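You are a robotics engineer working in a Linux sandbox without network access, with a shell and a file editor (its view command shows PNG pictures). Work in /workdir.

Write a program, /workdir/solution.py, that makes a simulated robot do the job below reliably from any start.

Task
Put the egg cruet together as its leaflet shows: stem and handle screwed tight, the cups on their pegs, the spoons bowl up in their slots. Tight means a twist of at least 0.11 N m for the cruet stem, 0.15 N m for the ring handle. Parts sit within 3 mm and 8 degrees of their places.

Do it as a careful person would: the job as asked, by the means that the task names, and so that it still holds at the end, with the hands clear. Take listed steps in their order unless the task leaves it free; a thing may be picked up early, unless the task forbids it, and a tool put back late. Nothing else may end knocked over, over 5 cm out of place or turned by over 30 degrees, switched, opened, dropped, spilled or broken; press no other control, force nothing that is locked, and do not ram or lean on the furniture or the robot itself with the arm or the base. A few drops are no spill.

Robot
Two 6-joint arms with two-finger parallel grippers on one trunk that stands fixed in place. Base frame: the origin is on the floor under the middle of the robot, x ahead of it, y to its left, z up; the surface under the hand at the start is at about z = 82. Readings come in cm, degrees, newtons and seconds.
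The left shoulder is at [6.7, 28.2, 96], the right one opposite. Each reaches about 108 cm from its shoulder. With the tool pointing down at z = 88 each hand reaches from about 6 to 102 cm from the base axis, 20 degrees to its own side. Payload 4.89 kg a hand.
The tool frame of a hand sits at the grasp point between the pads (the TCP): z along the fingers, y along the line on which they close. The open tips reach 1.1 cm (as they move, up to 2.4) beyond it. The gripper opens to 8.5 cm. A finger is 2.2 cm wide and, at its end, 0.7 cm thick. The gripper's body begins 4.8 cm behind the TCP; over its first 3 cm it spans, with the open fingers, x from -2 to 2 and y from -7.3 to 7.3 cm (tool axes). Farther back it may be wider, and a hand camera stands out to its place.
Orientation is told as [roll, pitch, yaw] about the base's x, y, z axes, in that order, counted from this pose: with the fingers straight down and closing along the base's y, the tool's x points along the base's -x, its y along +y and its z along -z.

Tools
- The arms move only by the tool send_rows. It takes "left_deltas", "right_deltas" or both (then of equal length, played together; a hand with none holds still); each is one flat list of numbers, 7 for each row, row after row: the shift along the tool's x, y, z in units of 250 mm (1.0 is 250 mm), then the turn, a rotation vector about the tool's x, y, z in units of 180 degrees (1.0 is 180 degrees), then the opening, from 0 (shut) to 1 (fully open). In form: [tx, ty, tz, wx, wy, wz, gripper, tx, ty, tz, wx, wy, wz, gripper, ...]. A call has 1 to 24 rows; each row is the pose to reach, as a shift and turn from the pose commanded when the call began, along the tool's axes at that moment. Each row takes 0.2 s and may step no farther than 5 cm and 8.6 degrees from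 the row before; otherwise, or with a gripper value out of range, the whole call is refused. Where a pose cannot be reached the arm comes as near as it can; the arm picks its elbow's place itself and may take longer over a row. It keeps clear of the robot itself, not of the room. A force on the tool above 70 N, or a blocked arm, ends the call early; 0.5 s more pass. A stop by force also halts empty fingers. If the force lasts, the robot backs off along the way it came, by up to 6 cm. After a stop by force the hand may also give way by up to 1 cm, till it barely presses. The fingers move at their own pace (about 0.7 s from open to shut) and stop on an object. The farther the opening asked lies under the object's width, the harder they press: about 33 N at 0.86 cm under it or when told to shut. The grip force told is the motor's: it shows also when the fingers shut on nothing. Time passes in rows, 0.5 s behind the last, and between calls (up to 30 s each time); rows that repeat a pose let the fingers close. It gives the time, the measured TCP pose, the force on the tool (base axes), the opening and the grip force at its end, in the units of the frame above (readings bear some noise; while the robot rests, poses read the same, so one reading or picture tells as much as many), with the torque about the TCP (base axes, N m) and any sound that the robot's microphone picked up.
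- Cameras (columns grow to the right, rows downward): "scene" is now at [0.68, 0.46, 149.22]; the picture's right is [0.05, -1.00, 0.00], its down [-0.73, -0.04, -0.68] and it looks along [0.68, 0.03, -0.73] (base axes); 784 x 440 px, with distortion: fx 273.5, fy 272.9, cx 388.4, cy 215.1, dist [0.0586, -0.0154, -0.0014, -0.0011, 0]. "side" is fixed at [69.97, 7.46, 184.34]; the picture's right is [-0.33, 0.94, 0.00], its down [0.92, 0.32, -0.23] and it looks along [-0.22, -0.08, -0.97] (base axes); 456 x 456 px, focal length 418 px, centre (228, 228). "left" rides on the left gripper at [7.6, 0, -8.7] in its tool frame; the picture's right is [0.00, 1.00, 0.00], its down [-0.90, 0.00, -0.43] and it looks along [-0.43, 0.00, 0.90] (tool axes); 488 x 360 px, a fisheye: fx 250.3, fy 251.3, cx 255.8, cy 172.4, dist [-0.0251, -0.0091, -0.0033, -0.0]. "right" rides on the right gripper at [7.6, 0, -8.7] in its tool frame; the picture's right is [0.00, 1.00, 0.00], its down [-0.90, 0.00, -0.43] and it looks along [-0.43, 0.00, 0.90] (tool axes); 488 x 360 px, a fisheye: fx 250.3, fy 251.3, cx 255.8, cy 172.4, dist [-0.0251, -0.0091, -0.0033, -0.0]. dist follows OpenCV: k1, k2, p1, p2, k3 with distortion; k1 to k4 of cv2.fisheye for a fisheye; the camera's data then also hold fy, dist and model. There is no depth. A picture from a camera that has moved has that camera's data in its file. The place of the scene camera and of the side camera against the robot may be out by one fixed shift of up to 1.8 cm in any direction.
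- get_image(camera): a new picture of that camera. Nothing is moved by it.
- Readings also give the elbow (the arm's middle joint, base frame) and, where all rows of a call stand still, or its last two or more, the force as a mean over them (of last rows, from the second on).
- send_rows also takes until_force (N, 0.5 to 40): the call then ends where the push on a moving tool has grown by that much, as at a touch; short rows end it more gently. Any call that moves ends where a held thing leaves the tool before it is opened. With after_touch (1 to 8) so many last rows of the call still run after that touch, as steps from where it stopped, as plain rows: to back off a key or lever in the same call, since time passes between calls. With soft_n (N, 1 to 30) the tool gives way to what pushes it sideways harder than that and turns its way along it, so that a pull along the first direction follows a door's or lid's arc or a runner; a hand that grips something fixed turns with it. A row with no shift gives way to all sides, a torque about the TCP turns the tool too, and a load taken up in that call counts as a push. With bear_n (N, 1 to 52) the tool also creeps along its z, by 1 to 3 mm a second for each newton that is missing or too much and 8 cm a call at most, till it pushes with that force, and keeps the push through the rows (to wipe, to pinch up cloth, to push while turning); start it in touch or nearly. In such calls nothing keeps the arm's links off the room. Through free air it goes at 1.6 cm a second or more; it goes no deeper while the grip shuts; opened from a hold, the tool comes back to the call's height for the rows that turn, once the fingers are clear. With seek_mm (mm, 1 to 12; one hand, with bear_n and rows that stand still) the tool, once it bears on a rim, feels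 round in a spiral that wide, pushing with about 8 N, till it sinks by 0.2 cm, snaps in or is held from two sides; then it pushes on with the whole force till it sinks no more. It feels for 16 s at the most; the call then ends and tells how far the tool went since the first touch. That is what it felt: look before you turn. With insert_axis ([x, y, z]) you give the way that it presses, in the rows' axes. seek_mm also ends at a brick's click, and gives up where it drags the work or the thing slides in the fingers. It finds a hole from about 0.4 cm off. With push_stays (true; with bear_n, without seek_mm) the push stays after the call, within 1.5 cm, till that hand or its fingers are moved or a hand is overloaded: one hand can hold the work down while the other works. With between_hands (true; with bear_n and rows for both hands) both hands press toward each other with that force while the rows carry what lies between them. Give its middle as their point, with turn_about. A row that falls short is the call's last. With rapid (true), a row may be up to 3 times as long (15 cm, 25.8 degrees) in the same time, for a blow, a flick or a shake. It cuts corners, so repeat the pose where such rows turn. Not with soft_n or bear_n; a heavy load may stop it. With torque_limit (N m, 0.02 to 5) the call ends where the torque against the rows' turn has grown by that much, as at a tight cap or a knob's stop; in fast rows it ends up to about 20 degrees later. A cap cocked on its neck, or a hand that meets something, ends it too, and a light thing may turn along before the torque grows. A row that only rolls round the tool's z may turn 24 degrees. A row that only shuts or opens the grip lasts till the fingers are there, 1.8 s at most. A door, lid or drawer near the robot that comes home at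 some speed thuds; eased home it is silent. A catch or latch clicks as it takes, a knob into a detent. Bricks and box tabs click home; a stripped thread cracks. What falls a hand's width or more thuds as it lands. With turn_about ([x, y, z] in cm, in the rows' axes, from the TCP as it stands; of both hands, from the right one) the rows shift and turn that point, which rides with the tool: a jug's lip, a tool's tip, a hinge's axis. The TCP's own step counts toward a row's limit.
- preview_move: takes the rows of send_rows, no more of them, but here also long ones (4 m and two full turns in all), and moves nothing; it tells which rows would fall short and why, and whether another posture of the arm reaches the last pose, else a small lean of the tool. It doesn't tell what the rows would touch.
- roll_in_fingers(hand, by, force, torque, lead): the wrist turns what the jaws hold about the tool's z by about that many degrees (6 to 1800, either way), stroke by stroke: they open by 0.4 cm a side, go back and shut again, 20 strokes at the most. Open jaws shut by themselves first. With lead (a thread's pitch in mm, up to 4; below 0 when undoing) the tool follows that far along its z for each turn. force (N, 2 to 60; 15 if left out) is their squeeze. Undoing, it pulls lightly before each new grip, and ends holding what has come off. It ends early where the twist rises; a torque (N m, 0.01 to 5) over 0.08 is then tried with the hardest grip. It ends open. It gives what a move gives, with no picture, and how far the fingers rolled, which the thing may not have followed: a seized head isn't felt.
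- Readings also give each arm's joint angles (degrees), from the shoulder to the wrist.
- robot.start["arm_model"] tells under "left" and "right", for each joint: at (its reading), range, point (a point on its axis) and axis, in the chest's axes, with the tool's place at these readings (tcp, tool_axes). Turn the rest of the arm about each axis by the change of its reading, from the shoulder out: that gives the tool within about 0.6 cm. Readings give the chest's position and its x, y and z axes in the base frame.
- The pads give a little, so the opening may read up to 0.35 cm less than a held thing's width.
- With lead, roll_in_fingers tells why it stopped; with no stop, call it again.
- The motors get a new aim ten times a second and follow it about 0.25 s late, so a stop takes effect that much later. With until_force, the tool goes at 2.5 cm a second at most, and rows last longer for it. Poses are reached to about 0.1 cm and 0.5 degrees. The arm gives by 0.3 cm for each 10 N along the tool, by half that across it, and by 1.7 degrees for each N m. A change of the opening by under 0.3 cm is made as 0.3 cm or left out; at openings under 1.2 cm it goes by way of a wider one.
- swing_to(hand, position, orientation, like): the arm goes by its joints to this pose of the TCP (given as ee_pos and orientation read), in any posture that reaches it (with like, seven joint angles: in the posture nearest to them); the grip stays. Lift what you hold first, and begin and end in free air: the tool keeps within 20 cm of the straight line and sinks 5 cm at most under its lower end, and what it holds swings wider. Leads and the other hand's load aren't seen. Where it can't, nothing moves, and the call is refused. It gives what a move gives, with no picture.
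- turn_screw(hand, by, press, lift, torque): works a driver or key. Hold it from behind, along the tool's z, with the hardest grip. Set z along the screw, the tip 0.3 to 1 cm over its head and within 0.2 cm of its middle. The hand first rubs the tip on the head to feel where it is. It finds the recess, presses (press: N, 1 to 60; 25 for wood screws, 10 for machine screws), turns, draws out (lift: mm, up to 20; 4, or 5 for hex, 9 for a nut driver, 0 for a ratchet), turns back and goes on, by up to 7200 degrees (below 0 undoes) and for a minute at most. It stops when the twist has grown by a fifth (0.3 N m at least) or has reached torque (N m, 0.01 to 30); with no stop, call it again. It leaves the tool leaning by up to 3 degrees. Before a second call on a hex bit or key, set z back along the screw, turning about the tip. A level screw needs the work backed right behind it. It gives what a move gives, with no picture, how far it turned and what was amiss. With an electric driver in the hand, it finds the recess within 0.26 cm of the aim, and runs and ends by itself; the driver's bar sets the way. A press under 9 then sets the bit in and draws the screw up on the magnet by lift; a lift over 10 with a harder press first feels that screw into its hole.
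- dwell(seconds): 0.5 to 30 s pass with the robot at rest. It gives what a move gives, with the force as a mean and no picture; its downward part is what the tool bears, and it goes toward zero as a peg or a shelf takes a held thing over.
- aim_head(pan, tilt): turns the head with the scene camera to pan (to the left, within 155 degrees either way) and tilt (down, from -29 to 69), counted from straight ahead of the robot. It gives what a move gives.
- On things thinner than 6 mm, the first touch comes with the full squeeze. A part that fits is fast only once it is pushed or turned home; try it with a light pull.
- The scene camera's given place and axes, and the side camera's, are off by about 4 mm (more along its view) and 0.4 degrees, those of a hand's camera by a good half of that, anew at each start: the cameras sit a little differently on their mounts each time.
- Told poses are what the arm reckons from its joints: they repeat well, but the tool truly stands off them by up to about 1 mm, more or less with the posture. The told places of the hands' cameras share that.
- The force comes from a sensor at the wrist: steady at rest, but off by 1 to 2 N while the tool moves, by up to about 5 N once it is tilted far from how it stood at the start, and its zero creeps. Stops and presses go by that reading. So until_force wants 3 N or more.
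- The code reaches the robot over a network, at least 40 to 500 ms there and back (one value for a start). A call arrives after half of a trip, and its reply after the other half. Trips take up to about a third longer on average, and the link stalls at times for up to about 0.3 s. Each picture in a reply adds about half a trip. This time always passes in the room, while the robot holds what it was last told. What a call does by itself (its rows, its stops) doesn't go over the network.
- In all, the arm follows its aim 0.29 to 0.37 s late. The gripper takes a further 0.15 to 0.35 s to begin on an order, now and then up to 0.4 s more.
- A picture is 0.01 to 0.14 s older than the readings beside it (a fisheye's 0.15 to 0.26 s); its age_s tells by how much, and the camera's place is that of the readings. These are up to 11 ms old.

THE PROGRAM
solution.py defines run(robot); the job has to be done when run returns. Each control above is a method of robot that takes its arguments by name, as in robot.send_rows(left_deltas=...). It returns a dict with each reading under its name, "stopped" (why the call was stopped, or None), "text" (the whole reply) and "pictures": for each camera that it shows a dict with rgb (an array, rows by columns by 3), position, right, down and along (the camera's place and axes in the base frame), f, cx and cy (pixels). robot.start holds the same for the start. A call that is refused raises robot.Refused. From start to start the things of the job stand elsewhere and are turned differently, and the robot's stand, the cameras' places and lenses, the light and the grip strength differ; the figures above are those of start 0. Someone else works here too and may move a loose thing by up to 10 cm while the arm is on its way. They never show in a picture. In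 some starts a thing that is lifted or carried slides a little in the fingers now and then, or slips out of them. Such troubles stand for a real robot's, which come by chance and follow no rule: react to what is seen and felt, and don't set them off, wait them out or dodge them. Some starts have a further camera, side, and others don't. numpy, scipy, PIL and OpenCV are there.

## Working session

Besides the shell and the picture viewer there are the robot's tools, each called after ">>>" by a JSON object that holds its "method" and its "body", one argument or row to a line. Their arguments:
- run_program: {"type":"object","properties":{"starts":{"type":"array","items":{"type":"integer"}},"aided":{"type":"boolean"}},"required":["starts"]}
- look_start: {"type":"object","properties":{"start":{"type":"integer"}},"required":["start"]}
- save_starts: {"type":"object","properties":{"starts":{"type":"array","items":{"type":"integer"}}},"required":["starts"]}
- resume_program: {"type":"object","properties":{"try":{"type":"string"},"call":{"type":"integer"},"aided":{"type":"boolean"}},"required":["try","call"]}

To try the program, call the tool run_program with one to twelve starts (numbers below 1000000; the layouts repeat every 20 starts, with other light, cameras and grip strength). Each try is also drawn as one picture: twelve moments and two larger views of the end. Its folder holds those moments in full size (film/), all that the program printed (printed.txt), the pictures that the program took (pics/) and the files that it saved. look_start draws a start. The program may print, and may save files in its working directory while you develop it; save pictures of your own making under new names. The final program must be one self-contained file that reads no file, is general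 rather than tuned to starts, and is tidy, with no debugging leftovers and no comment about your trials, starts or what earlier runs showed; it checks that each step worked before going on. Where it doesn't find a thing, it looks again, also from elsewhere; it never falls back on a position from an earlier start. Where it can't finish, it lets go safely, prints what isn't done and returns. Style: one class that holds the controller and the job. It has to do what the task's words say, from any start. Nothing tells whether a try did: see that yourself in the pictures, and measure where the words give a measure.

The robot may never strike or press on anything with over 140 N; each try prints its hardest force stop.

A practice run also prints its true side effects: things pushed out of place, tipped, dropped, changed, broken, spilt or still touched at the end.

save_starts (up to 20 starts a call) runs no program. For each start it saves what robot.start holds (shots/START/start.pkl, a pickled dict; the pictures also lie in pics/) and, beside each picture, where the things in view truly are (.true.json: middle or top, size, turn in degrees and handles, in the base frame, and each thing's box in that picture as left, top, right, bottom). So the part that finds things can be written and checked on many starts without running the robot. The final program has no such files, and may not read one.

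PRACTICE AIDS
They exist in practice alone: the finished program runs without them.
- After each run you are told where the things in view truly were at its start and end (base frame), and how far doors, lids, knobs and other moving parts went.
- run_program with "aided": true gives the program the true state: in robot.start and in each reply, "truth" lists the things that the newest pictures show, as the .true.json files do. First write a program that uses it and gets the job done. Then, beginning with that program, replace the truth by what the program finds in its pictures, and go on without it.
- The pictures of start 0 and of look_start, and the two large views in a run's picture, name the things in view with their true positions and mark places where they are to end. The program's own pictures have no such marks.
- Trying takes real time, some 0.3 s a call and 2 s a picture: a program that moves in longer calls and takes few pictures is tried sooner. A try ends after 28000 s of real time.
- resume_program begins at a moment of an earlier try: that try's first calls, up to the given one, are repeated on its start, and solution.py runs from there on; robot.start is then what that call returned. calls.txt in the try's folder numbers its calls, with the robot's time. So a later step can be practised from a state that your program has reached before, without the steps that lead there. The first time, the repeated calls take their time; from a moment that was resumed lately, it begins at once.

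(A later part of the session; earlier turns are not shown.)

```bash
cd /workdir/dev; sed -n 1,270p p6_job.py
```

```text
    # ------------------------------------------------------------ finding the parts

    def missing(self, kind):
        return kind.count - sum(part.kind is kind for part in self.parts)

    def seated(self, *kinds):
        return [part for part in self.parts if part.seat is not None and any(part.kind is kind for kind in kinds)]

    def forget(self, part):
        self.parts = [other for other in self.parts if other is not part]
        self.lost.insert(0, at_height(middle(part.kind, part.pose), TABLE + 2))

    def spot(self, x, y, z=3.0):
        """A point given from where the base stood at first: away from the robot, to its left, over the table."""
        return place(self.bench, np.array([x, y, z], float))

    def nearer_hand(self, point):
        return "left" if place(inverse(self.bench), point)[1] > 0 else "right"

    def scan(self, spots, distance):
        """Pictures of some spots from several sides, with the area that they cover."""
        hand = self.nearer_hand(spots[0])
        views = [view for i, spot in enumerate(spots)
                 for view in self.observe(hand, spot, distance, SIDE[hand] * (-1) ** i * np.array([-55, 0, 55]))]
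        return Record(views=views, centre=np.mean(spots, 0), half=np.ptp(spots, axis=0)[:2] / 2 + 0.5 * distance)

    def detect(self, area, kind, tilt):
        """Where a part may rest at this tilt in a scanned area, as (score, pose). A place that has misled counts for less."""
        if len(area.views) < 2 or not self.missing(kind):
            return []
        base, racked = self.base["right"][0], kind is SPOON and not tilt
        known = [place(part.pose, part.kind.look.skin) for part in self.parts]
        farthest, finds = 11.5 if kind is CUP else 9.0, []
        for on_base in (False, True)[:1 + (apart(area.centre, base) < 12 and not racked)]:
            views = without(area.views, known + [self.fixtures["base"]] * (not on_base))
            maps = plan_maps(views, area.centre, area.half)
            grid = np.dstack(np.broadcast_arrays(maps.xs[None], maps.ys[:, None], base[2]))
            x, y, _ = np.moveaxis(place(inverse(self.bench), grid), -1, 0)
            maps.barred = (x > farthest + 0.3) | (np.abs(y) > 48) | ((np.linalg.norm(grid - base, axis=2) < 9) != on_base)
            heights = (BASE_HEIGHT,) if on_base else (RACK_HEIGHT,) if racked else (0.0, BOARD_HEIGHT)
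            for pose in candidates(views, maps, kind, tilt, heights, self.missing(kind) + (11 if tilt else 4)):
                point = middle(kind, pose)
                if place(inverse(self.bench), point)[0] < farthest:
                    bonus = 0.08 * (not colour_weight(kind, tilt)) - 0.03 * sum(apart(point, lost) < 2 for lost in self.lost)
                    finds.append((likeness(views, kind, pose) + bonus, pose))
        return finds

    def taken(self, point):
        return any(apart(point, middle(part.kind, part.pose)) < 1.8 for part in self.parts)

    def note(self, kind, finds, enough):
        """Takes the best finds for the missing parts, as far as they score enough."""
        for score, pose in sorted(finds, key=lambda find: -find[0]):
            if score >= enough and self.missing(kind) and not self.taken(middle(kind, pose)):
                self.parts.append(Record(kind=kind, pose=pose, seat=None, tight=False))

    def examine(self, kind, doubts):
        """Takes a close look at these places, one by one, while a part of this kind is missing."""
        seen, finds = [], []
        for point in doubts:
            if self.missing(kind) and len(seen) < 4 and not self.taken(point) and all(apart(point, other) > 5 for other in seen):
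                seen.append(point)
                area = self.scan([point], CLOSE)
                for tilt in kind.tilts:
                    finds += self.detect(area, kind, tilt)
                    self.note(kind, finds, 0.58)
        self.note(kind, finds, 0.45)

    def survey(self, spots, distance, kinds):
        """Looks over some spots. Forgets loose parts that are gone from there and notes the missing ones that it finds.

        What lies, or is doubtful from afar, gets a close look.
        """
        area = self.scan(spots, distance)
        for part in list(self.parts):
            if part.seat is None and len(area.views) > 1 and min(apart(part.pose[0], spot) for spot in spots) < 7:
                if likeness(area.views, part.kind, refine(area.views, part.kind, part.pose, 0.4, (1.0, 0.3))[0]) < 0.22:
                    self.forget(part)
        for kind in kinds:
            finds = self.detect(area, kind, 0)
            self.note(kind, finds, 0.53)
            if kind is SPOON:
                self.note_rack()
            finds = [(score + 0.1, pose) for score, pose in finds if score > 0.36]
            finds += [find for tilt in kind.tilts[1:] for find in self.detect(area, kind, tilt) if find[0] > 0.3]
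            self.examine(kind, [middle(kind, pose) for _, pose in sorted(finds, key=lambda find: -find[0])])

    def note_rack(self):
        """Squares up the spoons that hang in their rack, and notes the rack round them."""
        spoons = [part for part in self.parts if part.kind is SPOON and part.seat is None and standing(part.pose)]
        if len(spoons) > 1:
            first, *_, last = sorted((at_height(part.pose[0], TABLE + RACK_HEIGHT) for part in spoons), key=lambda p: p[1])
            for part in spoons:
                part.pose = at_height(part.pose[0], first[2]), turn(Z, bearing(last - first))
            if not self.seated(SPOON):
                self.fixtures["rack"] = rack_round(first, last)

    def take_stock(self):
        """Looks over the board and the tray on the two sides of the base."""
        self.survey([self.spot(-1, 21), self.spot(-1, 33)], 30, (PLATE, STEM, SPOON, HANDLE, COLLAR))
        self.note_rack()
        self.survey([self.spot(-1, -21), self.spot(-1, -33)], 30, [CUP])

    def hunt(self, kind):
        """Looks for a part where one was last seen, then all over the work place."""
        count = self.missing(kind)
        areas = [[point] for point in self.lost[:2]]
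        for x in (2, -18):
            for side in ((-1, 1) if kind is CUP else (1, -1)):
                areas += [[self.spot(x, side * y) for y in ys] for ys in ((20, 36), (4,))]
        for spots in areas:
            self.survey(spots, 27, [kind])
            if self.missing(kind) < count:
                return
        raise Setback(f"a {kind.name} is not to be found")

    def inspect(self):
        """Measures the cruet anew, as it may have slid or turned, and forgets the parts that are not on their seats."""
        base = self.base[self.busy]
        hand = min(HANDS, key=lambda hand: apart(base[0], SHOULDER[hand]) - 4 * (hand == self.busy))
        base, seated = self.base[hand], self.seated(*STEPS)
        bodies = [Record(**{**vars(part.kind.look.bodies[0]), "at": place(inverse(base), part.pose[0])})
                  for part in self.seated(STEM, CUP, PLATE)]
        views = self.observe(hand, base[0] + (5 if self.seated(PLATE) else 0) * Z, 26, [-75, 0, 75])
        pose = locate_base(views, shape(BASE.bodies + bodies), base)
        if not pose:
            raise Setback("the cruet is not to be seen")
        change = compose(pose, inverse(base))
        self.base = {hand: compose(change, self.base[hand]) for hand in HANDS}
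        self.fixtures["base"] = place(pose, BASE.skin)
        top = max(part.kind.seat for part in seated) if seated else None
        for part in seated:
            part.pose = compose(change, part.pose)
            if part.kind.count > 1 or (part.kind.seat == top and not part.tight):
                if not self.shown(views, part):
                    self.forget(part)

    def shown(self, views, part):
        pose = refine(views, part.kind, part.pose, 0.2, (1.0, 0.3))[0]
        return max(likeness([view], part.kind, pose) for view in views) > 0.3

    # ------------------------------------------------------------ planning

    def strain(self, room, hand, pose, width, back, lift, bound=np.inf):
        """What speaks against working at a pose that is left backward or upward; infinite from the bound on."""
        arm = posture(hand, pose)
        cost = ((angle_between(pose[1][:, 2], -Z) / 20) ** 2 + (arm.roll / 130) ** 4 + 0.5 * max(0.0, 4 - arm.spare)
                + 0.015 * apart(pose[0], SHOULDER[hand]) + 0.2 * (hand != self.busy))
        cost += 3 * sum(hand == other and apart(pose[0], point) < 2 and np.allclose(pose[1], axes, atol=0.35)
                        for other, (point, axes) in self.tried)
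        gap = 1.2
        for near in (pose, backed(pose, back / 2), backed(pose, back), raised(pose, lift / 2), raised(pose, lift)):
            if cost + 3 * (1.2 - gap) >= bound or gap < 0.25:
                return np.inf
            gap = min(gap, self.clearance(room, hand, near, width))
        return cost + 3 * (1.2 - gap) if gap >= 0.25 else np.inf

    def plan(self, part, targets, steepest):
        """The easiest way to take a part and bring it to one of these targets (hand, seat, pose), or None."""
        kind, room = part.kind, self.room(part)
        best, bound, puts = None, 30.0, {}
        for grasp in grasps(kind, part.pose, steepest):
            width, back = grasp.pinch.opening, stand_off(kind, grasp.hold)
            picks = {hand: self.strain(room, hand, compose(part.pose, grasp.hold), width, back, self.lift(part), bound)
                     for hand in HANDS}
            for hand, seat, target in targets:
                if picks[hand] < bound:
                    put = compose(target, grasp.hold)
                    key = hand, width, *np.round(put[0], 1), *np.round(put[1].ravel(), 2)
                    if key not in puts:
                        lift = 2.2 + (0 if seat is None else kind.entry)
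                        above = lowest_tip(put, grasp.pinch.width) > TABLE + 0.05
                        puts[key] = self.strain(room, hand, put, width, back, lift, bound) if above else np.inf
                    if picks[hand] + puts[key] < bound:
                        bound = picks[hand] + puts[key]
                        best = Record(hand=hand, part=part, grasp=grasp, seat=seat, target=target, cost=bound)
        return best

    def lift(self, part):
        """How far a part has to be lifted to be free."""
        sunk = part.seat is not None or (part.kind.pegged and standing(part.pose))
        return 2.2 + (max(part.kind.entry, 1.2) if sunk else 0)

    def seats(self, kind, only=None):
        """The free places on the cruet for this kind of part, or only this one, as targets."""
        free = set(range(kind.count)).difference(part.seat for part in self.seated(kind))
        targets = []
        for hand, base in self.base.items():
            for seat in free if only is None else [only]:
                out = heading(60 * seat + 30 * (kind is SPOON))
                point = kind.seat * Z + out * (PEG_CIRCLE if kind is CUP else SLOT_CIRCLE if kind is SPOON else 0)
                spins = [bearing(out) - 90] if kind is SPOON else range(30, 390, 60 if kind is PLATE else 15)
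                targets += [(hand, seat, compose(base, (point, turn(Z, spin)))) for spin in spins]
        return targets

    def free_spot(self, part):
        """A place on the bare table in front of the base."""
        room = self.room(part)
        return max((self.spot(-20, y, 0) for y in (0, -8, 8, -16, 16)),
                   key=lambda spot: min(room.query(spot)[0], 10.0) - 0.01 * abs(spot[1]))

    def stands(self, part):
        """Targets on the bare table, upright."""
        spot = self.free_spot(part)
        return [(hand, None, resting(part.kind, spot, turn(Z, yaw))) for hand in HANDS for yaw in range(0, 360, 15)]

    def beds(self, part, onward):
        """Targets on the bare table, lying so that the part is easily brought on to these others from there."""
        spot, pose = self.free_spot(part), part.pose
        found = []
        for yaw in range(0, 360, 30):
            part.pose = resting(part.kind, spot, tipped(yaw, part.kind.tilts[1]))
            plan = self.plan(part, onward, 65)
            if plan:
                found.append((plan.cost, part.pose))
        part.pose = pose
        least = min((cost for cost, _ in found), default=0)
        return [(hand, None, bed) for cost, bed in found if cost < least + 1.5 for hand in HANDS]

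    def choose(self, part):
        """A plan that brings a loose part to its seat or a stage nearer to it, or None."""
        kind, seats = part.kind, self.seats(part.kind)
        onward = seats if kind is SPOON else self.stands(part)
        if standing(part.pose):
            plan = self.plan(part, seats, 32)
        else:
            plan = self.plan(part, onward, 65)
        if (not plan or plan.cost > 17) and apart(middle(kind, part.pose), self.free_spot(part)) > 3:
            if not standing(part.pose):
                plan = self.plan(part, self.beds(part, onward), 50) or plan
            elif kind is not SPOON:
                plan = plan or self.plan(part, onward, 50)
        return plan

    def make_way(self, spoon):
        """A plan that passes a seated spoon on to a farther slot, to free one that this spoon can be brought to."""
        for other in self.seated(SPOON):
            plan = self.plan(other, self.seats(SPOON), 32)
            if plan:
                pose, other.pose = other.pose, plan.target
                helps = self.plan(spoon, self.seats(SPOON, other.seat), 65)
                other.pose = pose
                if helps:
                    return plan
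        return None

    def fetch(self, kind):
        """Brings one more part of this kind to its seat, or a stage nearer to it."""
        loose = sorted((part for part in self.parts if part.kind is kind and part.seat is None),
                       key=lambda part: (not standing(part.pose), abs(part.pose[0][1] - self.bench[0][1])))
        if not loose:
            return self.hunt(kind)
        plan = next(filter(None, map(self.choose, loose)), None) or (kind is SPOON and self.make_way(loose[0]))
        return self.carry(plan) if plan else self.rake(loose[0])

    # ------------------------------------------------------------ handling the parts

    def confirm(self, views, part, reach):
        """The pose at which these views show a part; it is forgotten if they do not show it."""
        kind = part.kind
        point, axes = refine(views, kind, part.pose, reach)[0] if views else part.pose
        if not views or likeness(views, kind, (point, axes)) < 0.25 or likeness(views[-1:], kind, (point, axes)) < 0.15:
            self.forget(part)
            raise Setback(f"the {kind.name} is not where it was")
        if kind is SPOON and standing(part.pose):
            return at_height(point, part.pose[0][2]), part.pose[1]
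        floors = (BASE_HEIGHT,) if apart(point, self.base["right"][0]) < 9 else (0.0, BOARD_HEIGHT)
        gap = min(TABLE + np.array(floors) - place((point, axes), kind.look.skin)[:, 2].min(), key=abs)
        return point + Z * gap * (abs(gap) < 0.45), axes
```

```bash
cd /workdir/dev; sed -n 270,529p p6_job.py; cat dbg.py dbg2.py; cat all.sh mk.sh go2.sh L
```

```text
        return point + Z * gap * (abs(gap) < 0.45), axes

    def plan_rake(self, part):
        """The best stroke that draws a part into the open: (hand, the tool's pose at its start, the shift), or None."""
        room, skin, centre = self.room(part), place(part.pose, part.kind.look.skin), middle(part.kind, part.pose)
        best, bound = None, np.inf
        for way in map(heading, range(0, 360, 15)):
            gaps = [room.query(skin + way * length)[0].min() for length in np.linspace(0, RAKE, 10)]
            if min(gaps[1:]) < min(gaps[0] - 0.05, 0.3):
                continue
            freedom = 2 * min(room.query(centre + RAKE * way + 6 * Z)[0], 8.0) + 2 * min(gaps[-1], 2.0)
            hook = centre + way * (((skin - centre) @ way).min() - 1.4)
            for hand in HANDS:
                for yaw in bearing(self.bench[1][:, 0]) + np.array([0, -25, 25, -50, 50]):
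                    if part.kind is HANDLE:
                        hook = place(part.pose, HANDLE.look.bodies[1].at) - 0.3 * heading(yaw)
                    axes = pointing(yaw, 30 if part.kind is HANDLE else 18)
                    start = at_height(hook, skin[:, 2].min() + 0.2) - axes @ [1.1, 0, tip_reach(0)], axes
                    cost = max(self.strain(room, hand, (start[0] + way * length, axes), 0.0, 4, 0, bound + freedom)
                               for length in (0, RAKE / 2, RAKE)) - freedom
                    if cost < bound:
                        best, bound = (hand, start, RAKE * way), cost
        return best

    def rake(self, part):
        """Draws a part that cannot be gripped where it lies into the open, with the tips of the shut fingers."""
        kind = part.kind
        part.pose = self.confirm(self.scan([middle(kind, part.pose)], CLOSE).views, part, 0.5)
        stroke = None if kind.pegged and standing(part.pose) else self.plan_rake(part)
        if stroke:
            hand, start, way = stroke
            self.travel(hand, backed(start, 4), 0.1)
            self.move(hand, start, step=0.4, until_force=4)
            self.move(hand, (self.aim[hand][0] + way, start[1]), step=0.4, until_force=7)
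            self.move(hand, backed(self.aim[hand], 4), step=1.5)
        self.forget(part)
        if not stroke:
            raise Setback(f"no way to take the {kind.name}")
        self.examine(kind, [middle(kind, part.pose) + way])

    def carry(self, plan):
        """Takes a part, sets it down as planned and looks whether it stays there."""
        hand, part = plan.hand, plan.part
        self.tried.append((hand, compose(part.pose, plan.grasp.hold)))
        self.take(plan)
        self.lower(plan)
        self.grip(hand, plan.grasp.pinch.opening)
        self.held, self.tried = None, []
        part.pose, part.seat = plan.target, plan.seat
        self.move(hand, backed(self.aim[hand], stand_off(part.kind, plan.hold)), step=2.5)
        if part.seat is None:
            self.confirm([self.look(hand)], part, 0.3)
        elif not self.shown([self.look(hand)], part):
            self.inspect()

    def approach(self, hand, part, grasp):
        """Measures a part from two sides and puts the open fingers round it."""
        kind, opening = part.kind, grasp.pinch.opening
        pose = compose(part.pose, grasp.hold)
        yaw, back = lean_and_yaw(hand, pose)[1], stand_off(kind, grasp.hold)
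        aside = yaw - np.copysign(70, yaw - lean_and_yaw(hand, self.aim[hand])[1])
        views = self.observe(hand, place(part.pose, Z * grasp.pinch.height), CLOSE, [aside])
        self.travel(hand, backed(pose, back), opening)
        part.pose = self.confirm(views + [self.look(hand)], part, 0.5)
        pose = compose(part.pose, hold_of(kind, part.pose, grasp))
        if self.move(hand, backed(pose, back - 0.8), pose, step=0.5, until_force=5):
            if np.linalg.norm(self.pose(hand)[0] - pose[0]) > 0.4:
                self.move(hand, backed(pose, back))
                self.forget(part)
                raise Setback(f"the fingers met something at the {kind.name}")

    def take(self, plan):
        """Grips a part and lifts it free. The plan's hold is then the tool's pose in the part's frame."""
        hand, part, pinch = plan.hand, plan.part, plan.grasp.pinch
        self.approach(hand, part, plan.grasp)
        if abs(self.grip(hand, 0.0) - pinch.width) > 0.35:
            self.grip(hand, pinch.opening)
            self.move(hand, backed(self.aim[hand], stand_off(part.kind, plan.grasp.hold)), step=2.5)
            self.forget(part)
            raise Setback(f"the fingers missed the {part.kind.name}")
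        point, axes = compose(inverse(part.pose), self.pose(hand))
        plan.hold = point + axes[:, 1] * ((Z * pinch.height - point) @ axes[:, 1]), axes
        self.held, lift, part.seat = plan, self.lift(part), None
        self.move(hand, raised(self.aim[hand], lift), step=1.5)

    def check_hold(self, view, plan):
        """Corrects the hold by the hand's picture: the part may have slid down or swivelled between the pads."""
        kind, pinch, tool = plan.part.kind, plan.grasp.pinch, self.pose(plan.hand)
        if not self.holds(plan):
            raise Setback(f"the {kind.name} has left the fingers")
        point, axes = compose(tool, inverse(plan.hold))
        found = []
        for slid in np.arange(0.0, 2.1, 0.5):
            swivels = [swing(axis, 2, axes[:, 2] * pinch.height + slid * Z) for axis in (tool[1][:, 1], np.cross(tool[1][:, 1], Z))]
            found.append(fit([view], kind.look, (point - slid * Z, axes), [shift(Z, 0.25), *swivels[:1 + (kind is SPOON)]]))
        pose, score = max(found, key=lambda candidate: candidate[1])
        if score < found[0][1] + 0.08:
            pose = found[0][0]
        slid = point[2] - pose[0][2]
        if kind is SPOON or slid > 0.3:
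            plan.hold = compose(inverse(pose if kind is SPOON else (point - slid * Z, axes)), tool)

    def holds(self, plan):
        return self.reading(plan.hand, "gripper_width") > 0.3 * plan.grasp.pinch.width

    def slot_seen(self, view, target, aside):
        """A spoon's target as this view shows the plate, shifted across the slot toward the camera."""
        point, axes = target
        out = axes[:, 1]
        plate = point - SLOT_CIRCLE * out + (PLATE.seat - SPOON.seat) * Z, turn(Z, bearing(out))
        seen, score = fit([view], PLATE.look, plate, [shift(X, 0.3), shift(Y, 0.3), swing(Z, 3)])
        if score > 0.25:
            point = at_height(place(seen, SLOT_CIRCLE * X), point[2])
        return point + out * aside * np.sign((view.position - point) @ out), axes

    def lower(self, plan):
        """Brings the held part down onto its target. Where it stands on a rim, it feels round or tries beside it."""
        hand, kind = plan.hand, plan.part.kind
        entry = 0.0 if plan.seat is None else kind.entry
        slotted = kind is SPOON and entry > 0
        self.travel(hand, raised(compose(plan.target, plan.hold), entry + 2.2), held=plan.part, hold=plan.hold)
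        heights = np.r_[np.arange(entry + 0.3, entry - 0.45, -0.16), np.arange(entry - 0.5, 0.5, -0.55),
                        np.arange(min(0.5, entry - 0.5), -0.5 if entry else -1.2, -0.16)]
        for aside in SLOT_TRIES if slotted else (0.0, 0.0):
            view = self.look(hand)
            self.check_hold(view, plan)
            point, axes = compose(self.slot_seen(view, plan.target, aside) if slotted else plan.target, plan.hold)
            within = 0.05 if slotted or kind is PLATE else 0.09
            self.steer(hand, (point + (entry + 0.45) * Z, axes), inverse(plan.hold)[0], within if entry else np.inf)
            point = at_height(self.aim[hand][0], point[2])
            self.play(hand, [(point + height * Z, axes) for height in heights], until_force=4)
            home = point[2] + (min(0.6, entry / 2) if entry else np.inf)
            if self.pose(hand)[0][2] > home and not slotted:
                self.play(hand, [self.aim[hand]] * 2, bear_n=8, seek_mm=4, insert_axis=(-axes[2]).tolist())
            if self.pose(hand)[0][2] <= home:
                return
            self.move(hand, (point + (entry + 1.5) * Z, axes))
        raise Setback(f"the {kind.name} does not go onto its seat")

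    def twist(self, hand, count):
        return np.mean([self.call("dwell", seconds=0.5)[f"{hand}_ft_torque"][2] for _ in range(count)])

    def screw(self, part):
        """Turns a seated part in half turns till it is snug, then in small steps till it has its twist.

        The hand presses down meanwhile, so that the loose base stays put, and centres itself anew after each stroke.
        """
        kind, pinch, room = part.kind, part.kind.pinches[0], self.room(part)
        hold = hold_of(kind, part.pose, Record(pinch=pinch, spin=0, lean=0))
        point, back = compose(part.pose, hold)[0], stand_off(kind, hold)
        hand = min(HANDS, key=lambda hand: self.strain(
            room, hand, (point, pointing(posture(hand, (point, DOWN)).pan)), pinch.opening, back, 0))
        point = at_height(self.base[hand][0], point[2])
        last = posture(hand, (point, DOWN)).pan - 90
        yaw = last + (110 + wrap(bearing(part.pose[1][:, 0]) - last - 110, 180) if kind.period else 180)
        wide = 1.3 + 2 * np.abs(kind.look.skin[:, 0]).max()
        self.travel(hand, (point + back * Z, pointing(yaw)), wide)
        if self.move(hand, (point, pointing(yaw)), step=0.5, until_force=5):
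            raise Setback(f"the fingers met something at the {kind.name}")
        zero, snug = self.twist(hand, 4), 0
        for _ in range(18):
            if abs(self.grip(hand, 0.0) - pinch.width) > 0.45:
                break
            first = self.pose(hand)[0]
            while yaw > last + (-50 if snug else 3) and not part.tight:
                here = self.aim[hand][0]
                if snug:
                    self.play(hand, [(here, pointing(yaw - 3.0))], bear_n=12)
                    twist = self.reading(hand, "ft_torque")[2] - zero
                    part.tight = twist > kind.twist - 0.04 and self.twist(hand, 3) - zero > kind.twist - 0.02
                    snug -= twist < 0.06
                else:
                    steps = np.linspace(yaw, last, int(np.ceil((yaw - last) / 7.6)) + 1)[1:25]
                    snug = 8 * self.play(hand, [(here, pointing(step)) for step in steps], bear_n=8, torque_limit=0.1)
                yaw = lean_and_yaw(hand, self.aim[hand])[1]
                part.pose = part.pose[0], turn(Z, yaw)
            point = at_height((first + self.pose(hand)[0]) / 2, point[2])
            self.grip(hand, wide)
            if part.tight:
                part.pose = raised(part.pose, -0.35)
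                self.move(hand, raised(self.aim[hand], back), step=2.5)
                return
            self.play(hand, [(point, pointing(yaw + step)) for step in np.r_[0:181:22.5, 180]])
            yaw += 180
        raise Setback(f"the {kind.name} does not come tight")

    # ------------------------------------------------------------ the job

    def undone(self):
        """The kinds of parts that are not yet as the leaflet shows, in its order."""
        return [kind for kind in STEPS if sum(part.tight or not kind.twist for part in self.seated(kind)) < kind.count]

    def advance(self, kind):
        if len(self.seated(kind)) < kind.count:
            self.fetch(kind)
            if not self.undone():
                self.inspect()
        else:
            self.screw(self.seated(kind)[0])
            self.inspect()

    def set_aside(self, plan):
        """Lowers the held part to the bare table: as it stood or lay before, a spoon nearly flat."""
        part, pinch, room = plan.part, plan.grasp.pinch, self.room(plan.part)
        tips = (60, -60) if part.kind is SPOON and standing(part.pose) else (0,)
        spot = self.free_spot(part)
        targets = [resting(part.kind, spot, turn(Z, yaw) @ part.pose[1] @ turn(plan.hold[1][:, 1], tip))
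                   for yaw in range(0, 360, 30) for tip in tips]
        plan.seat = None
        plan.target = min(targets, key=lambda target: self.strain(room, plan.hand, compose(target, plan.hold), pinch.opening, 4, 2))
        self.lower(plan)

    def recover(self):
        """Frees the hand after a setback, and looks the cruet over if the hand was at work on it."""
        hand, plan = self.busy, self.held
        at_cruet = apart(self.aim[hand][0], self.base[hand][0]) < 11
        if plan:
            if self.holds(plan):
                self.set_aside(plan)
            part, self.held = plan.part, None
            part.pose = compose(self.pose(hand), inverse(plan.hold))
            if plan.seat is not None and apart(part.pose[0], plan.target[0]) < 1.0:
                part.pose, part.seat = plan.target, plan.seat
            else:
                self.forget(part)
        if self.opening[hand] == 0.0:
            self.grip(hand, float(self.reading(hand, "gripper_width")) + 1.5)
        self.move(hand, backed(self.aim[hand], 5.0), step=1.0, until_force=10)
        if at_cruet:
            self.inspect()

    def assemble(self):
        """Works through the leaflet, going on after setbacks as long as there is hope."""
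        setbacks, troubled, stocked = 0, False, False
        for _ in range(90):
            try:
                if len(self.base) < len(HANDS):
                    self.find_base()
                elif troubled:
                    self.recover()
                elif setbacks >= 12 or not self.undone():
                    self.park(self.busy)
                    break
                elif not stocked:
                    stocked = True
                    self.take_stock()
                else:
                    self.advance(self.undone()[0])
                troubled = False
            except Setback as setback:
                print("Setback:", setback)
                setbacks, troubled = setbacks + 1, not troubled or self.held is not None
                if setbacks > 15:
                    break
        left = ", ".join(kind.name for kind in self.undone())
        print(f"Not done: {left}." if left else "The cruet is put together.")


def run(robot):
    Cruet(robot).assemble()


# ---------------------------------------------------------------- DEV ONLY
import pickle, traceback, time, functools
np.set_printoptions(suppress=True, precision=2, linewidth=220)
_log = open('log.txt', 'w')
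_depth = [0]; _n = [0]


def log(*a):
    print(' ' * _depth[0] + ' '.join(str(x) for x in a), file=_log, flush=True)


def brief(v):
    if isinstance(v, tuple) and len(v) == 2 and isinstance(v[1], np.ndarray) and v[1].shape == (3, 3):
        return '<%s z%s x%s>' % (v[0], v[1][:, 2], v[1][:, 0])
    if isinstance(v, Record):
        if hasattr(v, 'rgb'): return 'view%s' % getattr(v, 'n', '')
        if hasattr(v, 'kind') and hasattr(v, 'pose'): return '%s@%s' % (v.kind.name, brief(v.pose))
        if hasattr(v, 'name'): return v.name
        return '{' + ' '.join('%s=%s' % (k, brief(x)) for k, x in vars(v).items()) + '}'
    if isinstance(v, (list, tuple)): return '[' + ','.join(brief(x) for x in v[:6]) + (',..%d' % len(v) if len(v) > 6 else '') + ']'
    if isinstance(v, float): return '%.2f' % v
    if isinstance(v, np.ndarray) and v.size > 9: return 'array'
    return str(v)[:90]


def _trace(name):
    f = getattr(Cruet, name)
    def g(self, *a, **k):
        log('>', name, 't=%.0f' % self.state['t'], *map(brief, a), *('%s=%s' % (x, brief(y)) for x, y in k.items())); _depth[0] += 1
        try:
            r = f(self, *a, **k)
        except Exception as e:
            log('!!', name, type(e).__name__, str(e)[:200])
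            if not isinstance(e, Setback) and not hasattr(e, 'seen'): e.seen = 1; log(traceback.format_exc())
            raise
        finally:
            _depth[0] -= 1
        if r is not None: log(' =', brief(r))
        return r
    setattr(Cruet, name, g)


def _wrap():
    call, look = Cruet.call, Cruet.look
    def call2(self, control, **a):
        r = call(self, control, **a)
        h = next((k[:-7] for k in a if k.endswith('_deltas')), None)
        if h:
            o = {k: v for k, v in a.items() if not k.endswith('_deltas')}
            log('. t=%.1f %s n=%d %s' % (r['t'], h[0], len(a[h + '_deltas']) // 7, o or ''), r[h + '_ee_pos'], r[h + '_orientation'], 'F', r[h + '_wrist_force'], 'Tz', r[h + '_ft_torque'][2], 'w', r[h + '_gripper_width'], ('STOP ' + r['stopped'][:150]) if r['stopped'] else '')
        for l in r['text'].split('\n'):
            if any(w in l.lower() for w in ('thud', 'crack', 'click', 'sound', 'short', 'first touch')): log('. TEXT', l[:200])
        return r
    def look2(self, hand):
        v = look(self, hand); _n[0] += 1; v.n = _n[0]
        d = {k: x for k, x in vars(v).items() if k not in ('field', 'valid', 'tints')}
        d.update(valid=np.packbits(v.valid > 0.5), tool=self.pose(hand), hand=hand, truth=self.state.get('truth'), t=self.state['t'], width=self.state[hand + '_gripper_width'])
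        d['rgb'] = cv2.imencode('.png', v.rgb)[1]
        pickle.dump(d, open('v%03d.pkl' % v.n, 'wb')); log('. view', v.n, hand, 'share %.2f' % self.mount[hand].share if v.n < 12 else '')
        return v
    Cruet.call, Cruet.look = call2, look2
    for name, f in list(vars(Cruet).items()):
        if callable(f) and name not in QUIET and not name.startswith('_'): _trace(name)
    global fit
    fit0 = fit
    def fit(views, part, pose, freedoms, scales=(1.0, 0.3, 0.1)):
        r = fit0(views, part, pose, freedoms, scales)
        if len(scales) > 2: log('. fit', brief(views), brief(r[0]), 'moved', r[0][0] - pose[0], 'score %.2f' % r[1], match(views, part, r[0])[0])
        return r


QUIET = {'ways', 'call', 'reading', 'pose', 'play', 'move', 'grip', 'room', 'fence', 'clearance', 'route', 'look', 'calibrate', 'strain', 'seats', 'travel', 'park', 'missing', 'spot', 'lift', 'undone', 'stands', 'free_spot', 'advance', 'observe', 'detect', 'confirm', 'check_hold', 'seated', 'taken', 'nearer_hand', 'holds', 'scan', 'note', 'choose', 'plan', 'shown', 'note_rack', 'twist'}
_wrap()


# ---------------------------------------------------------------- DEV ONLY: truth
NAMES = {'stem': 'cruet stem', 'cup': 'plated egg cup', 'plate': 'slotted spoon plate', 'collar': 'gilt collar', 'handle': 'ring handle', 'spoon': 'egg spoon'}
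pickle_done = []


def true_of(self, kind, pose, tag):
    ts = [t for t in self.state.get('truth') or [] if t['name'] == NAMES[kind.name]]
    if ts:
        m = middle(kind, pose); t = min(ts, key=lambda t: np.linalg.norm(m - t['centre']))
        log('. TRUE', tag, kind.name, 'true-model', t['centre'] - m, 'tilt %s/%.0f yaw %s/%.0f' % (t['tilt'], angle_between(pose[1][:, 2], Z), t['yaw'], bearing(pose[1][:, 0])))


def _wrap2():
    confirm, check, assemble, note, shown, twist, inspect = Cruet.confirm, Cruet.check_hold, Cruet.assemble, Cruet.note, Cruet.shown, Cruet.twist, Cruet.inspect
    def confirm2(self, views, part, reach):
        try:
            pose = confirm(self, views, part, reach)
        except Setback:
            true_of(self, part.kind, part.pose, 'lost'); raise
        log('. likeness %.2f last %.2f' % (likeness(views, part.kind, pose), likeness(views[-1:], part.kind, pose)))
        true_of(self, part.kind, pose, 'confirm'); return pose
    def check2(self, view, plan):
        hold = plan.hold
        pickle.dump((plan.part.kind.name, vars(plan.grasp.pinch), hold), open('h%03d.pkl' % _n[0], 'wb'))
        true_of(self, plan.part.kind, compose(self.pose(plan.hand), inverse(hold)), 'hold0')
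        check(self, view, plan)
        if plan.hold is not hold: true_of(self, plan.part.kind, compose(self.pose(plan.hand), inverse(plan.hold)), 'hold1')
    def note2(self, kind, finds, enough):
        n = len(self.parts); note(self, kind, finds, enough)
        ts = [t for t in (self.robot.start.get('truth') or []) + (self.state.get('truth') or []) if t['name'] == NAMES[kind.name]]
        off = lambda pose: min([np.linalg.norm(middle(kind, pose) - t['centre']) for t in ts], default=-1)
        for p in self.parts[n:]:
            log('. found %.2f' % next(s for s, q in finds if q is p.pose), 'off %.2f' % off(p.pose), brief(p))
        rest = sorted(((s, q) for s, q in finds if not self.taken(middle(kind, q))), key=lambda f: -f[0])[:1]
        for s, q in rest: log('. next %s %.2f off %.2f' % (kind.name, s, off(q)), brief(q))
    def shown2(self, views, part):
        pose = refine(views, part.kind, part.pose, 0.2, (1.0, 0.3))[0]
        log('. shown', part.kind.name, part.seat, np.array([likeness([view], part.kind, pose) for view in views]))
        true_of(self, part.kind, part.pose, 'shown')
        return shown(self, views, part)
    def twist2(self, hand, count):
        r = twist(self, hand, count); log('. twist %.3f' % r); return r
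    def inspect2(self):
        before = self.base['right']; inspect(self); after = self.base['right']
        t = next((t for t in self.state.get('truth') or [] if 'base' in t['name']), None)
        log('. base moved', after[0] - before[0], 'turned %.1f' % bearing((before[1].T @ after[1])[:, 0]), t and 'true-model %s yaw %.1f' % ((t['centre'] - after[0])[:2], wrap(t['yaw'] - bearing(after[1][:, 0]), 60)))
    def assemble2(self):
        pickle.dump(self.robot.start.get('truth'), open('truth.pkl', 'wb'))
        assemble(self)
        print('t=%.0f' % self.state['t'])
    Cruet.confirm, Cruet.check_hold, Cruet.assemble, Cruet.note, Cruet.shown, Cruet.twist, Cruet.inspect = confirm2, check2, assemble2, note2, shown2, twist2, inspect2


_wrap2()


def _wrap3():
    stock = Cruet.take_stock
    def stock2(self):
        stock(self)
        pickle.dump(dict(parts=[(p.kind.name, p.pose) for p in self.parts], base=self.base, bench=self.bench, fixtures=self.fixtures, state={k: v for k, v in self.state.items() if k not in ('pictures', 'arm_model')}), open('stock.pkl', 'wb'))
    Cruet.take_stock = stock2


_wrap3()
cd /workdir/dev; ./mk.sh p1_head.py p2_geom.py p3_shape.py p4_parts.py p5_arm.py p6_job.py dbg.py dbg2.py "$@"; python3 -c "
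import os; os.chdir('/tmp'); exec(open('/workdir/solution.py').read())"
#!/bin/bash
# mk.sh files... : concatenate into solution.py
cd /workdir/dev; cat "$@" | grep -v '^from geo' > ../solution.py
export OMP_NUM_THREADS=1 OPENBLAS_NUM_THREADS=1
(python3 $1 0 > /tmp/a.txt & python3 $1 1 > /tmp/b.txt; wait); cat /tmp/a.txt /tmp/b.txt | sort | grep -E "$2"
#!/usr/bin/env python3
"""L run t0 t1 [regex keep] [width]: condensed log"""
import sys,re
run=sys.argv[1]; t0=float(sys.argv[2]); t1=float(sys.argv[3]); keep=sys.argv[4] if len(sys.argv)>4 else '.'; W=int(sys.argv[5]) if len(sys.argv)>5 else 150
run=run if 'start' in run else run.replace('_','_start')
t=0
for l in open(f'/workdir/runs/{run}/log.txt'):
    l=l.strip(); m=re.search(r' t=([\d.]+)',l)
    if m: t=float(m[1])
    if not t0<=t<=t1 or 'ways' in l: continue
    if re.match(r'> (take|approach|lower|carry|plan) ',l): l=re.sub(r'(@<[^>]*>).*',r'\1',l)
    l=re.sub(r'(bite|width|opening)=\S+ ','',l); l=re.sub(r' spins=(range\([^)]*\)|\[[^\]]*\])','',l); l=re.sub(r'hold=<[^>]*> ','',l)
    l=re.sub(r'STOP stopped in row (\d+) \(\w+ hand\): the (\w+).*',r'STOP\1 \2',l); l=re.sub(r", 'insert_axis[^}]*",'',l)
    l=re.sub(r'\s+',' ',l.replace(', ',' ').replace("'",'')).replace('[ ','[').replace(' ]',']').replace('-0. ','0 ').replace('0. ','0 ').replace(' z[0 0 1.]','')
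    if re.search(keep,l): print(l[:W])
```

```bash
cd /workdir/dev; cat off.py fake.py; echo -----; cat t37.py; echo -----; cat t38.py; ls ../runs | tail -50 | tr '\n' ' '
```

```text
"""offline helpers on top of the solution parts"""
import glob, json, pickle, os, sys, time
import geo
from geo import sheet, start, truth, load
for f in sorted(glob.glob("/workdir/dev/p[1-4]_*.py")): exec(compile(open(f).read(),f,'exec'))
np.set_printoptions(suppress=True,precision=2,linewidth=200)
A0=np.array([[0,1,0],[-0.9028,0,-0.4301],[-0.4301,0,0.9028]]).T; A0/=np.linalg.norm(A0,axis=0)
TOLD={'left':np.array([7.5665,.0992,-8.5307]),'right':np.array([7.5688,.1203,-8.785])}
def cal_views(pics,hand,calpics=None,widths=None):
    V=[make_view(p) for p in pics]; calpics=calpics or pics
    v=moved(V[0],TOLD[hand],A0); v.rgb=np.median([p['rgb'] for p in calpics],0)
    m,q=calibrate_mount(v); out=[]
    for i,w in enumerate(V):
        R=w.axes@A0.T; p=w.position-R@TOLD[hand]; w=moved(w,p+R@m.position,R@m.axes); w.valid=open_area(m,8.5 if widths is None else widths[i]); w.field=w.field*w.valid[...,None]; w.tool=(p,R); out.append(w)
    return out
def run_views(run,hand,skip=1):
    fs=sorted(glob.glob(f'/workdir/runs/{run}/pics/*{hand}.png')); P=[load(f) for f in fs]
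    return cal_views(P[skip:],hand,P)
def draw(view,part,pose,half=None,size=400,dots=True,centre=None):
    pts,_=outline(part,(view.position-pose[0])@pose[1]); u=project(view,pose[0]+pts@pose[1].T)
    c=(u.max(0)+u.min(0))/2 if centre is None else project(view,centre); half=half or (np.ptp(u,axis=0).max()/2+8); k=size/(2*half)
    im=cv2.warpAffine(view.rgb,np.array([[k,0,size/2-k*c[0]],[0,k,size/2-k*c[1]]]),(size,size),flags=cv2.INTER_CUBIC)
    if dots:
        for p in (u-c)*k+size/2: cv2.circle(im,(int(round(p[0])),int(round(p[1]))),1,(0,255,255),-1)
    return im
def label(im,t): cv2.putText(im,str(t),(3,14),0,0.5,(255,0,255),1); return im
def lv(f):
    v=Record(**pickle.load(open(f,'rb'))); v.field=edge_field(v.rgb)*v.valid[...,None]; v.tints=metal_tints(v.rgb)*v.valid[...,None]; return v
def lvs(run,pat='*'): return [lv(f) for f in sorted(glob.glob(f'/workdir/runs/{run}/v[0-9][0-9][0-9]_{pat}.pkl'))]
def dv(run,n):
    d=pickle.load(open(f'/workdir/runs/{run}/v{n:03d}.pkl','rb')); v=Record(**d); v.rgb=cv2.imdecode(v.rgb,1)
    v.valid=np.unpackbits(v.valid).reshape(v.rgb.shape[:2]).astype(np.float32); v.field=edge_field(v.rgb)*v.valid[...,None]; v.tints=metal_tints(v.rgb)*v.valid[...,None]; return v
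def dvs(run,ns=None):
    ns=ns or sorted(int(os.path.basename(f)[1:4]) for f in glob.glob(f'/workdir/runs/{run}/v[0-9][0-9][0-9].pkl'))
    return [dv(run,n) for n in ns]
def tr(run): return pickle.load(open(f'/workdir/runs/{run}/truth.pkl','rb'))
"""kinematic dry run of the planner on stored stocks"""
import sys, pickle, time, glob, os
open('/tmp/all%s.py'%os.getpid(),'w').write(''.join(open(f).read() for f in sorted(glob.glob("/workdir/dev/p[1-6]_*.py")))); exec(compile(open('/tmp/all%s.py'%os.getpid()).read(),'/tmp/all%s.py'%os.getpid(),'exec'))
np.set_printoptions(suppress=True,precision=1,linewidth=200)
KK={k.name:k for k in STEPS}
class Robot:
    Refused=ValueError
    def __init__(s,state): s.start=state; s.s=dict(state); s.s['t']=0; s.s['stopped']=None
    def send_rows(s,**a):
        h='left' if 'left_deltas' in a else 'right'; R=np.reshape(a[h+'_deltas'],(-1,7)); assert len(R)<=24,len(R)
        p=np.array(s.s[h+'_ee_pos']); A=Rotation.from_euler('xyz',s.s[h+'_orientation'],degrees=True).as_matrix()@DOWN
        last=np.zeros(3),Rotation.identity()
        for r in R:
            q=r[:3]*25,Rotation.from_rotvec(r[3:6]*np.pi); w=(last[1].inv()*q[1]).as_rotvec(degrees=True)
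            assert np.linalg.norm(q[0]-last[0])<=5 and np.linalg.norm(w)<=(24 if np.hypot(*w[:2])<.5 else 8.6),(w,q[0]-last[0]); last=q
        s.s[h+'_ee_pos']=p+A@last[0]; s.s[h+'_orientation']=Rotation.from_matrix(A@last[1].as_matrix()@DOWN).as_euler('xyz',degrees=True)
        s.s[h+'_gripper_width']=max(R[-1,6]*8.5,s.w); s.s['t']+=.2*len(R)+.7; s.s['stopped']='torque' if 'torque_limit' in a else None; s.s[h+'_ft_torque']=[0,0,.4 if R[-1,6]==0 else 0]
        return dict(s.s)
    def dwell(s,seconds):
        for h in HANDS: s.s[h+'_ft_torque']=[0,0,.4 if s.c.opening[h]==0 else 0]
        return dict(s.s)
class Dry(Cruet):
    def look(s,h): return None
    def confirm(s,v,part,reach): return part.pose
    def check_hold(s,v,plan): pass
    def inspect(s): pass
    def shown(s,v,p): return True
    def slot_seen(s,v,t,a): return t
    def examine(s,kind,d): pass
    def rake(s,part):
        st=s.plan_rake(part); s.robot.w=0; Cruet.rake(s,part); s.out.append('RAKE %s %s %s yaw %.0f'%(part.kind.name,st[0][0],st[2],lean_and_yaw(st[0],st[1])[1]))
        part.pose=part.pose[0]+st[2]*.85,part.pose[1]; s.parts.append(part)
    def screw(s,part): s.robot.w=part.kind.pinches[0].width; Cruet.screw(s,part); s.out.append('screw '+s.busy[0])
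    def carry(s,plan):
        part=plan.part; s.robot.w=plan.grasp.pinch.width; put=compose(plan.target,plan.grasp.hold)
        if plan.cost>5 or plan.seat is None: s.out.append('%s%s %s %.0f/%.0f c%.0f'%(part.kind.name[:2],('>' if part.seat is not None else '') if plan.seat is not None else '*' if standing(plan.target) else '_',plan.hand[0],plan.grasp.slant,angle_between(put[1][:,2],-Z),plan.cost))
        Cruet.carry(s,plan)
    def hunt(s,kind): raise RuntimeError('hunt '+kind.name)
def dry(run):
    S=pickle.load(open(f'/workdir/runs/{run}/stock.pkl','rb')); r=Robot(S['state']); r.w=0; c=Dry(r); r.c=c; c.out=[]
    c.base,c.bench,c.fixtures=S['base'],S['bench'],S['fixtures']; c.busy='right'; parts=[(n,p) for n,p in S['parts'] if p[1][2,2]>.99 or not os.path.exists(f'/workdir/runs/{run}/close.pkl')]
    parts+=[(d[1],d[4]) for d in pickle.load(open('/workdir/dev/close_true.pkl','rb')) if d[0]==run]
    for t in pickle.load(open(f'/workdir/runs/{run}/truth.pkl','rb')) or []:
        if t['name']=='ring handle' and t['tilt']<5: parts=[x for x in parts if x[0]!='handle']+[('handle',(np.array(t['centre'])-2.9*Z,turn(Z,t['yaw'])))]
    parts+=[('cup',(c.spot(-14,-40,0),np.eye(3)))]*(6-sum(n=='cup' for n,p in parts))
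    c.parts=[Record(kind=KK[n],pose=p,seat=None,tight=False) for n,p in parts]; c.note_rack(); t=time.time()
    try:
        for i in range(40):
            if c.undone(): c.advance(c.undone()[0])
    except (Setback,RuntimeError) as e: c.out.append('!!'+str(e))
    print(run[9:],'%.0fs cpu %.0f'%(c.state['t'],time.time()-t),'|'.join(c.out).replace('sp r 10/10','R').replace('sp l 10/10','L').replace('screw ','S'),flush=True); return c
if __name__=='__main__':
    R=[os.path.basename(r) for r in sorted(glob.glob('/workdir/runs/01[67]_*'))]
    for run in (R[int(sys.argv[1])::2] if len(sys.argv[1])==1 else sys.argv[1:]): dry(run)
-----
from t36 import *
T=[t for r in sorted(glob.glob('/workdir/runs/019*')) for t in taps(os.path.basename(r)) if setattr(t,'run',r[-3:]) is None and t.v.t<1130 and not (t.run=='111' and t.v.t>900)]
OK=[t for t in T if t.ok]; print(len(T),len(OK))
def vivid(rgb,k):
    im=rgb.astype(np.float32); g=im.mean(2,keepdims=True); return g+k*(im-g)
def logv(rgb,k):
    im=100*np.log(rgb.astype(np.float32)+20); g=im.mean(2,keepdims=True); return g+k*(im-g)
if __name__=='__main__':
  for name,f in (('plain',lambda r:edge_field(r)),('v3',lambda r:edge_field(vivid(r,3))),('v6',lambda r:edge_field(vivid(r,6))),('v3b1',lambda r:edge_field(vivid(r,3),1.0)),('l3',lambda r:edge_field(logv(r,3))),('l5',lambda r:edge_field(logv(r,5),.9)),('l3f.7',lambda r:edge_field(logv(r,3),.9,.7)),('l5f3',lambda r:edge_field(logv(r,5),.9,3))):
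    d=[];sw=[]
    for t in OK:
        t.v.field=f(t.v.rgb)*t.v.valid[...,None]; p,s=holdfit(t.v,t.p0); d.append(rel(t,p)[0]); sw.append(np.degrees(p[1][:,2]@t.p0[1][:,1]))
    d=np.array(d); print(name,'med %.2f'%np.median(d),'mad %.3f'%np.median(abs(d-np.median(d))),np.sort(d)[[0,1,2,3,4,5,-4,-3,-2,-1]],'swivel',np.percentile(sw,[5,25,50,75,95]))
-----
from off import *
import re
NAMES = {'cup': 'plated egg cup', 'handle': 'ring handle', 'spoon': 'egg spoon'}; KK={k.name:k for k in STEPS}
def cases():
    out=[]
    for r in sorted(glob.glob('/workdir/runs/019*')):
        run=os.path.basename(r); V=[]; ex=None; seen=[]
        for l in open(r+'/log.txt'):
            d=len(l)-len(l.lstrip()); l=l.strip()
            if l.startswith('> '): ex=l.split()[3] if l.startswith('> examine') else None; V=[]
            elif l.startswith('. view'): V.append(int(l.split()[2]))
            elif ex in NAMES and len(V)>=3 and (l.startswith('. next') or l.startswith('. found')):
                g=[np.fromstring(x,sep=' ') for x in re.findall(r'\[([-\d. e]+)\]',l)]
                if g[1][2]<.9 and not any(k==ex and np.linalg.norm(p-g[0])<.7 for k,p in seen):
                    seen.append((ex,g[0])); out.append((run,V[-3:],ex,(g[0],Rotation.from_matrix(np.c_[g[2],np.cross(g[1],g[2]),g[1]]).as_matrix())))
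    return out
def vivid(rgb,k):
    im=rgb.astype(np.float32); g=im.mean(2,keepdims=True); return g+k*(im-g)
if __name__=='__main__':
    C=cases(); res=[]
    for run,ns,name,pose in C[int(sys.argv[1])::2]:
        V=dvs(run,ns); K=KK[name]; off=min([np.linalg.norm(middle(K,pose)-t['centre']) for v in V for t in v.truth if t['name']==NAMES[name]],default=9)
        row=[]
        for k in (1,2,3.5):
            for v in V: v.field=edge_field(vivid(v.rgb,k))*v.valid[...,None]
            p,s=refine(V,K,pose,.3); row.append(s)
            if k==1: p1=p; sh=sheen(V,K.look,p); m=match(V,K.look,p)[0]
        res.append((run,ns,name,p1,off,row,sh,m))
    pickle.dump(res,open(f'/tmp/c{sys.argv[1]}.pkl','wb'))
011_start17 012_start11 012_start17 012_start9 013_start5 014_start40 014_start41 014_start42 014_start43 014_start44 014_start45 014_start46 014_start47 014_start48 014_start49 014_start50 014_start51 015_start63 016_start61 016_start65 016_start66 016_start67 016_start68 016_start71 016_start73 016_start75 016_start78 016_start83 017_start80 017_start82 017_start84 017_start89 017_start90 017_start92 017_start94 017_start96 017_start97 017_start99 018_start96 018_start97 019_start100 019_start101 019_start102 019_start103 019_start104 019_start105 019_start106 019_start108 019_start109 019_start111 
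```

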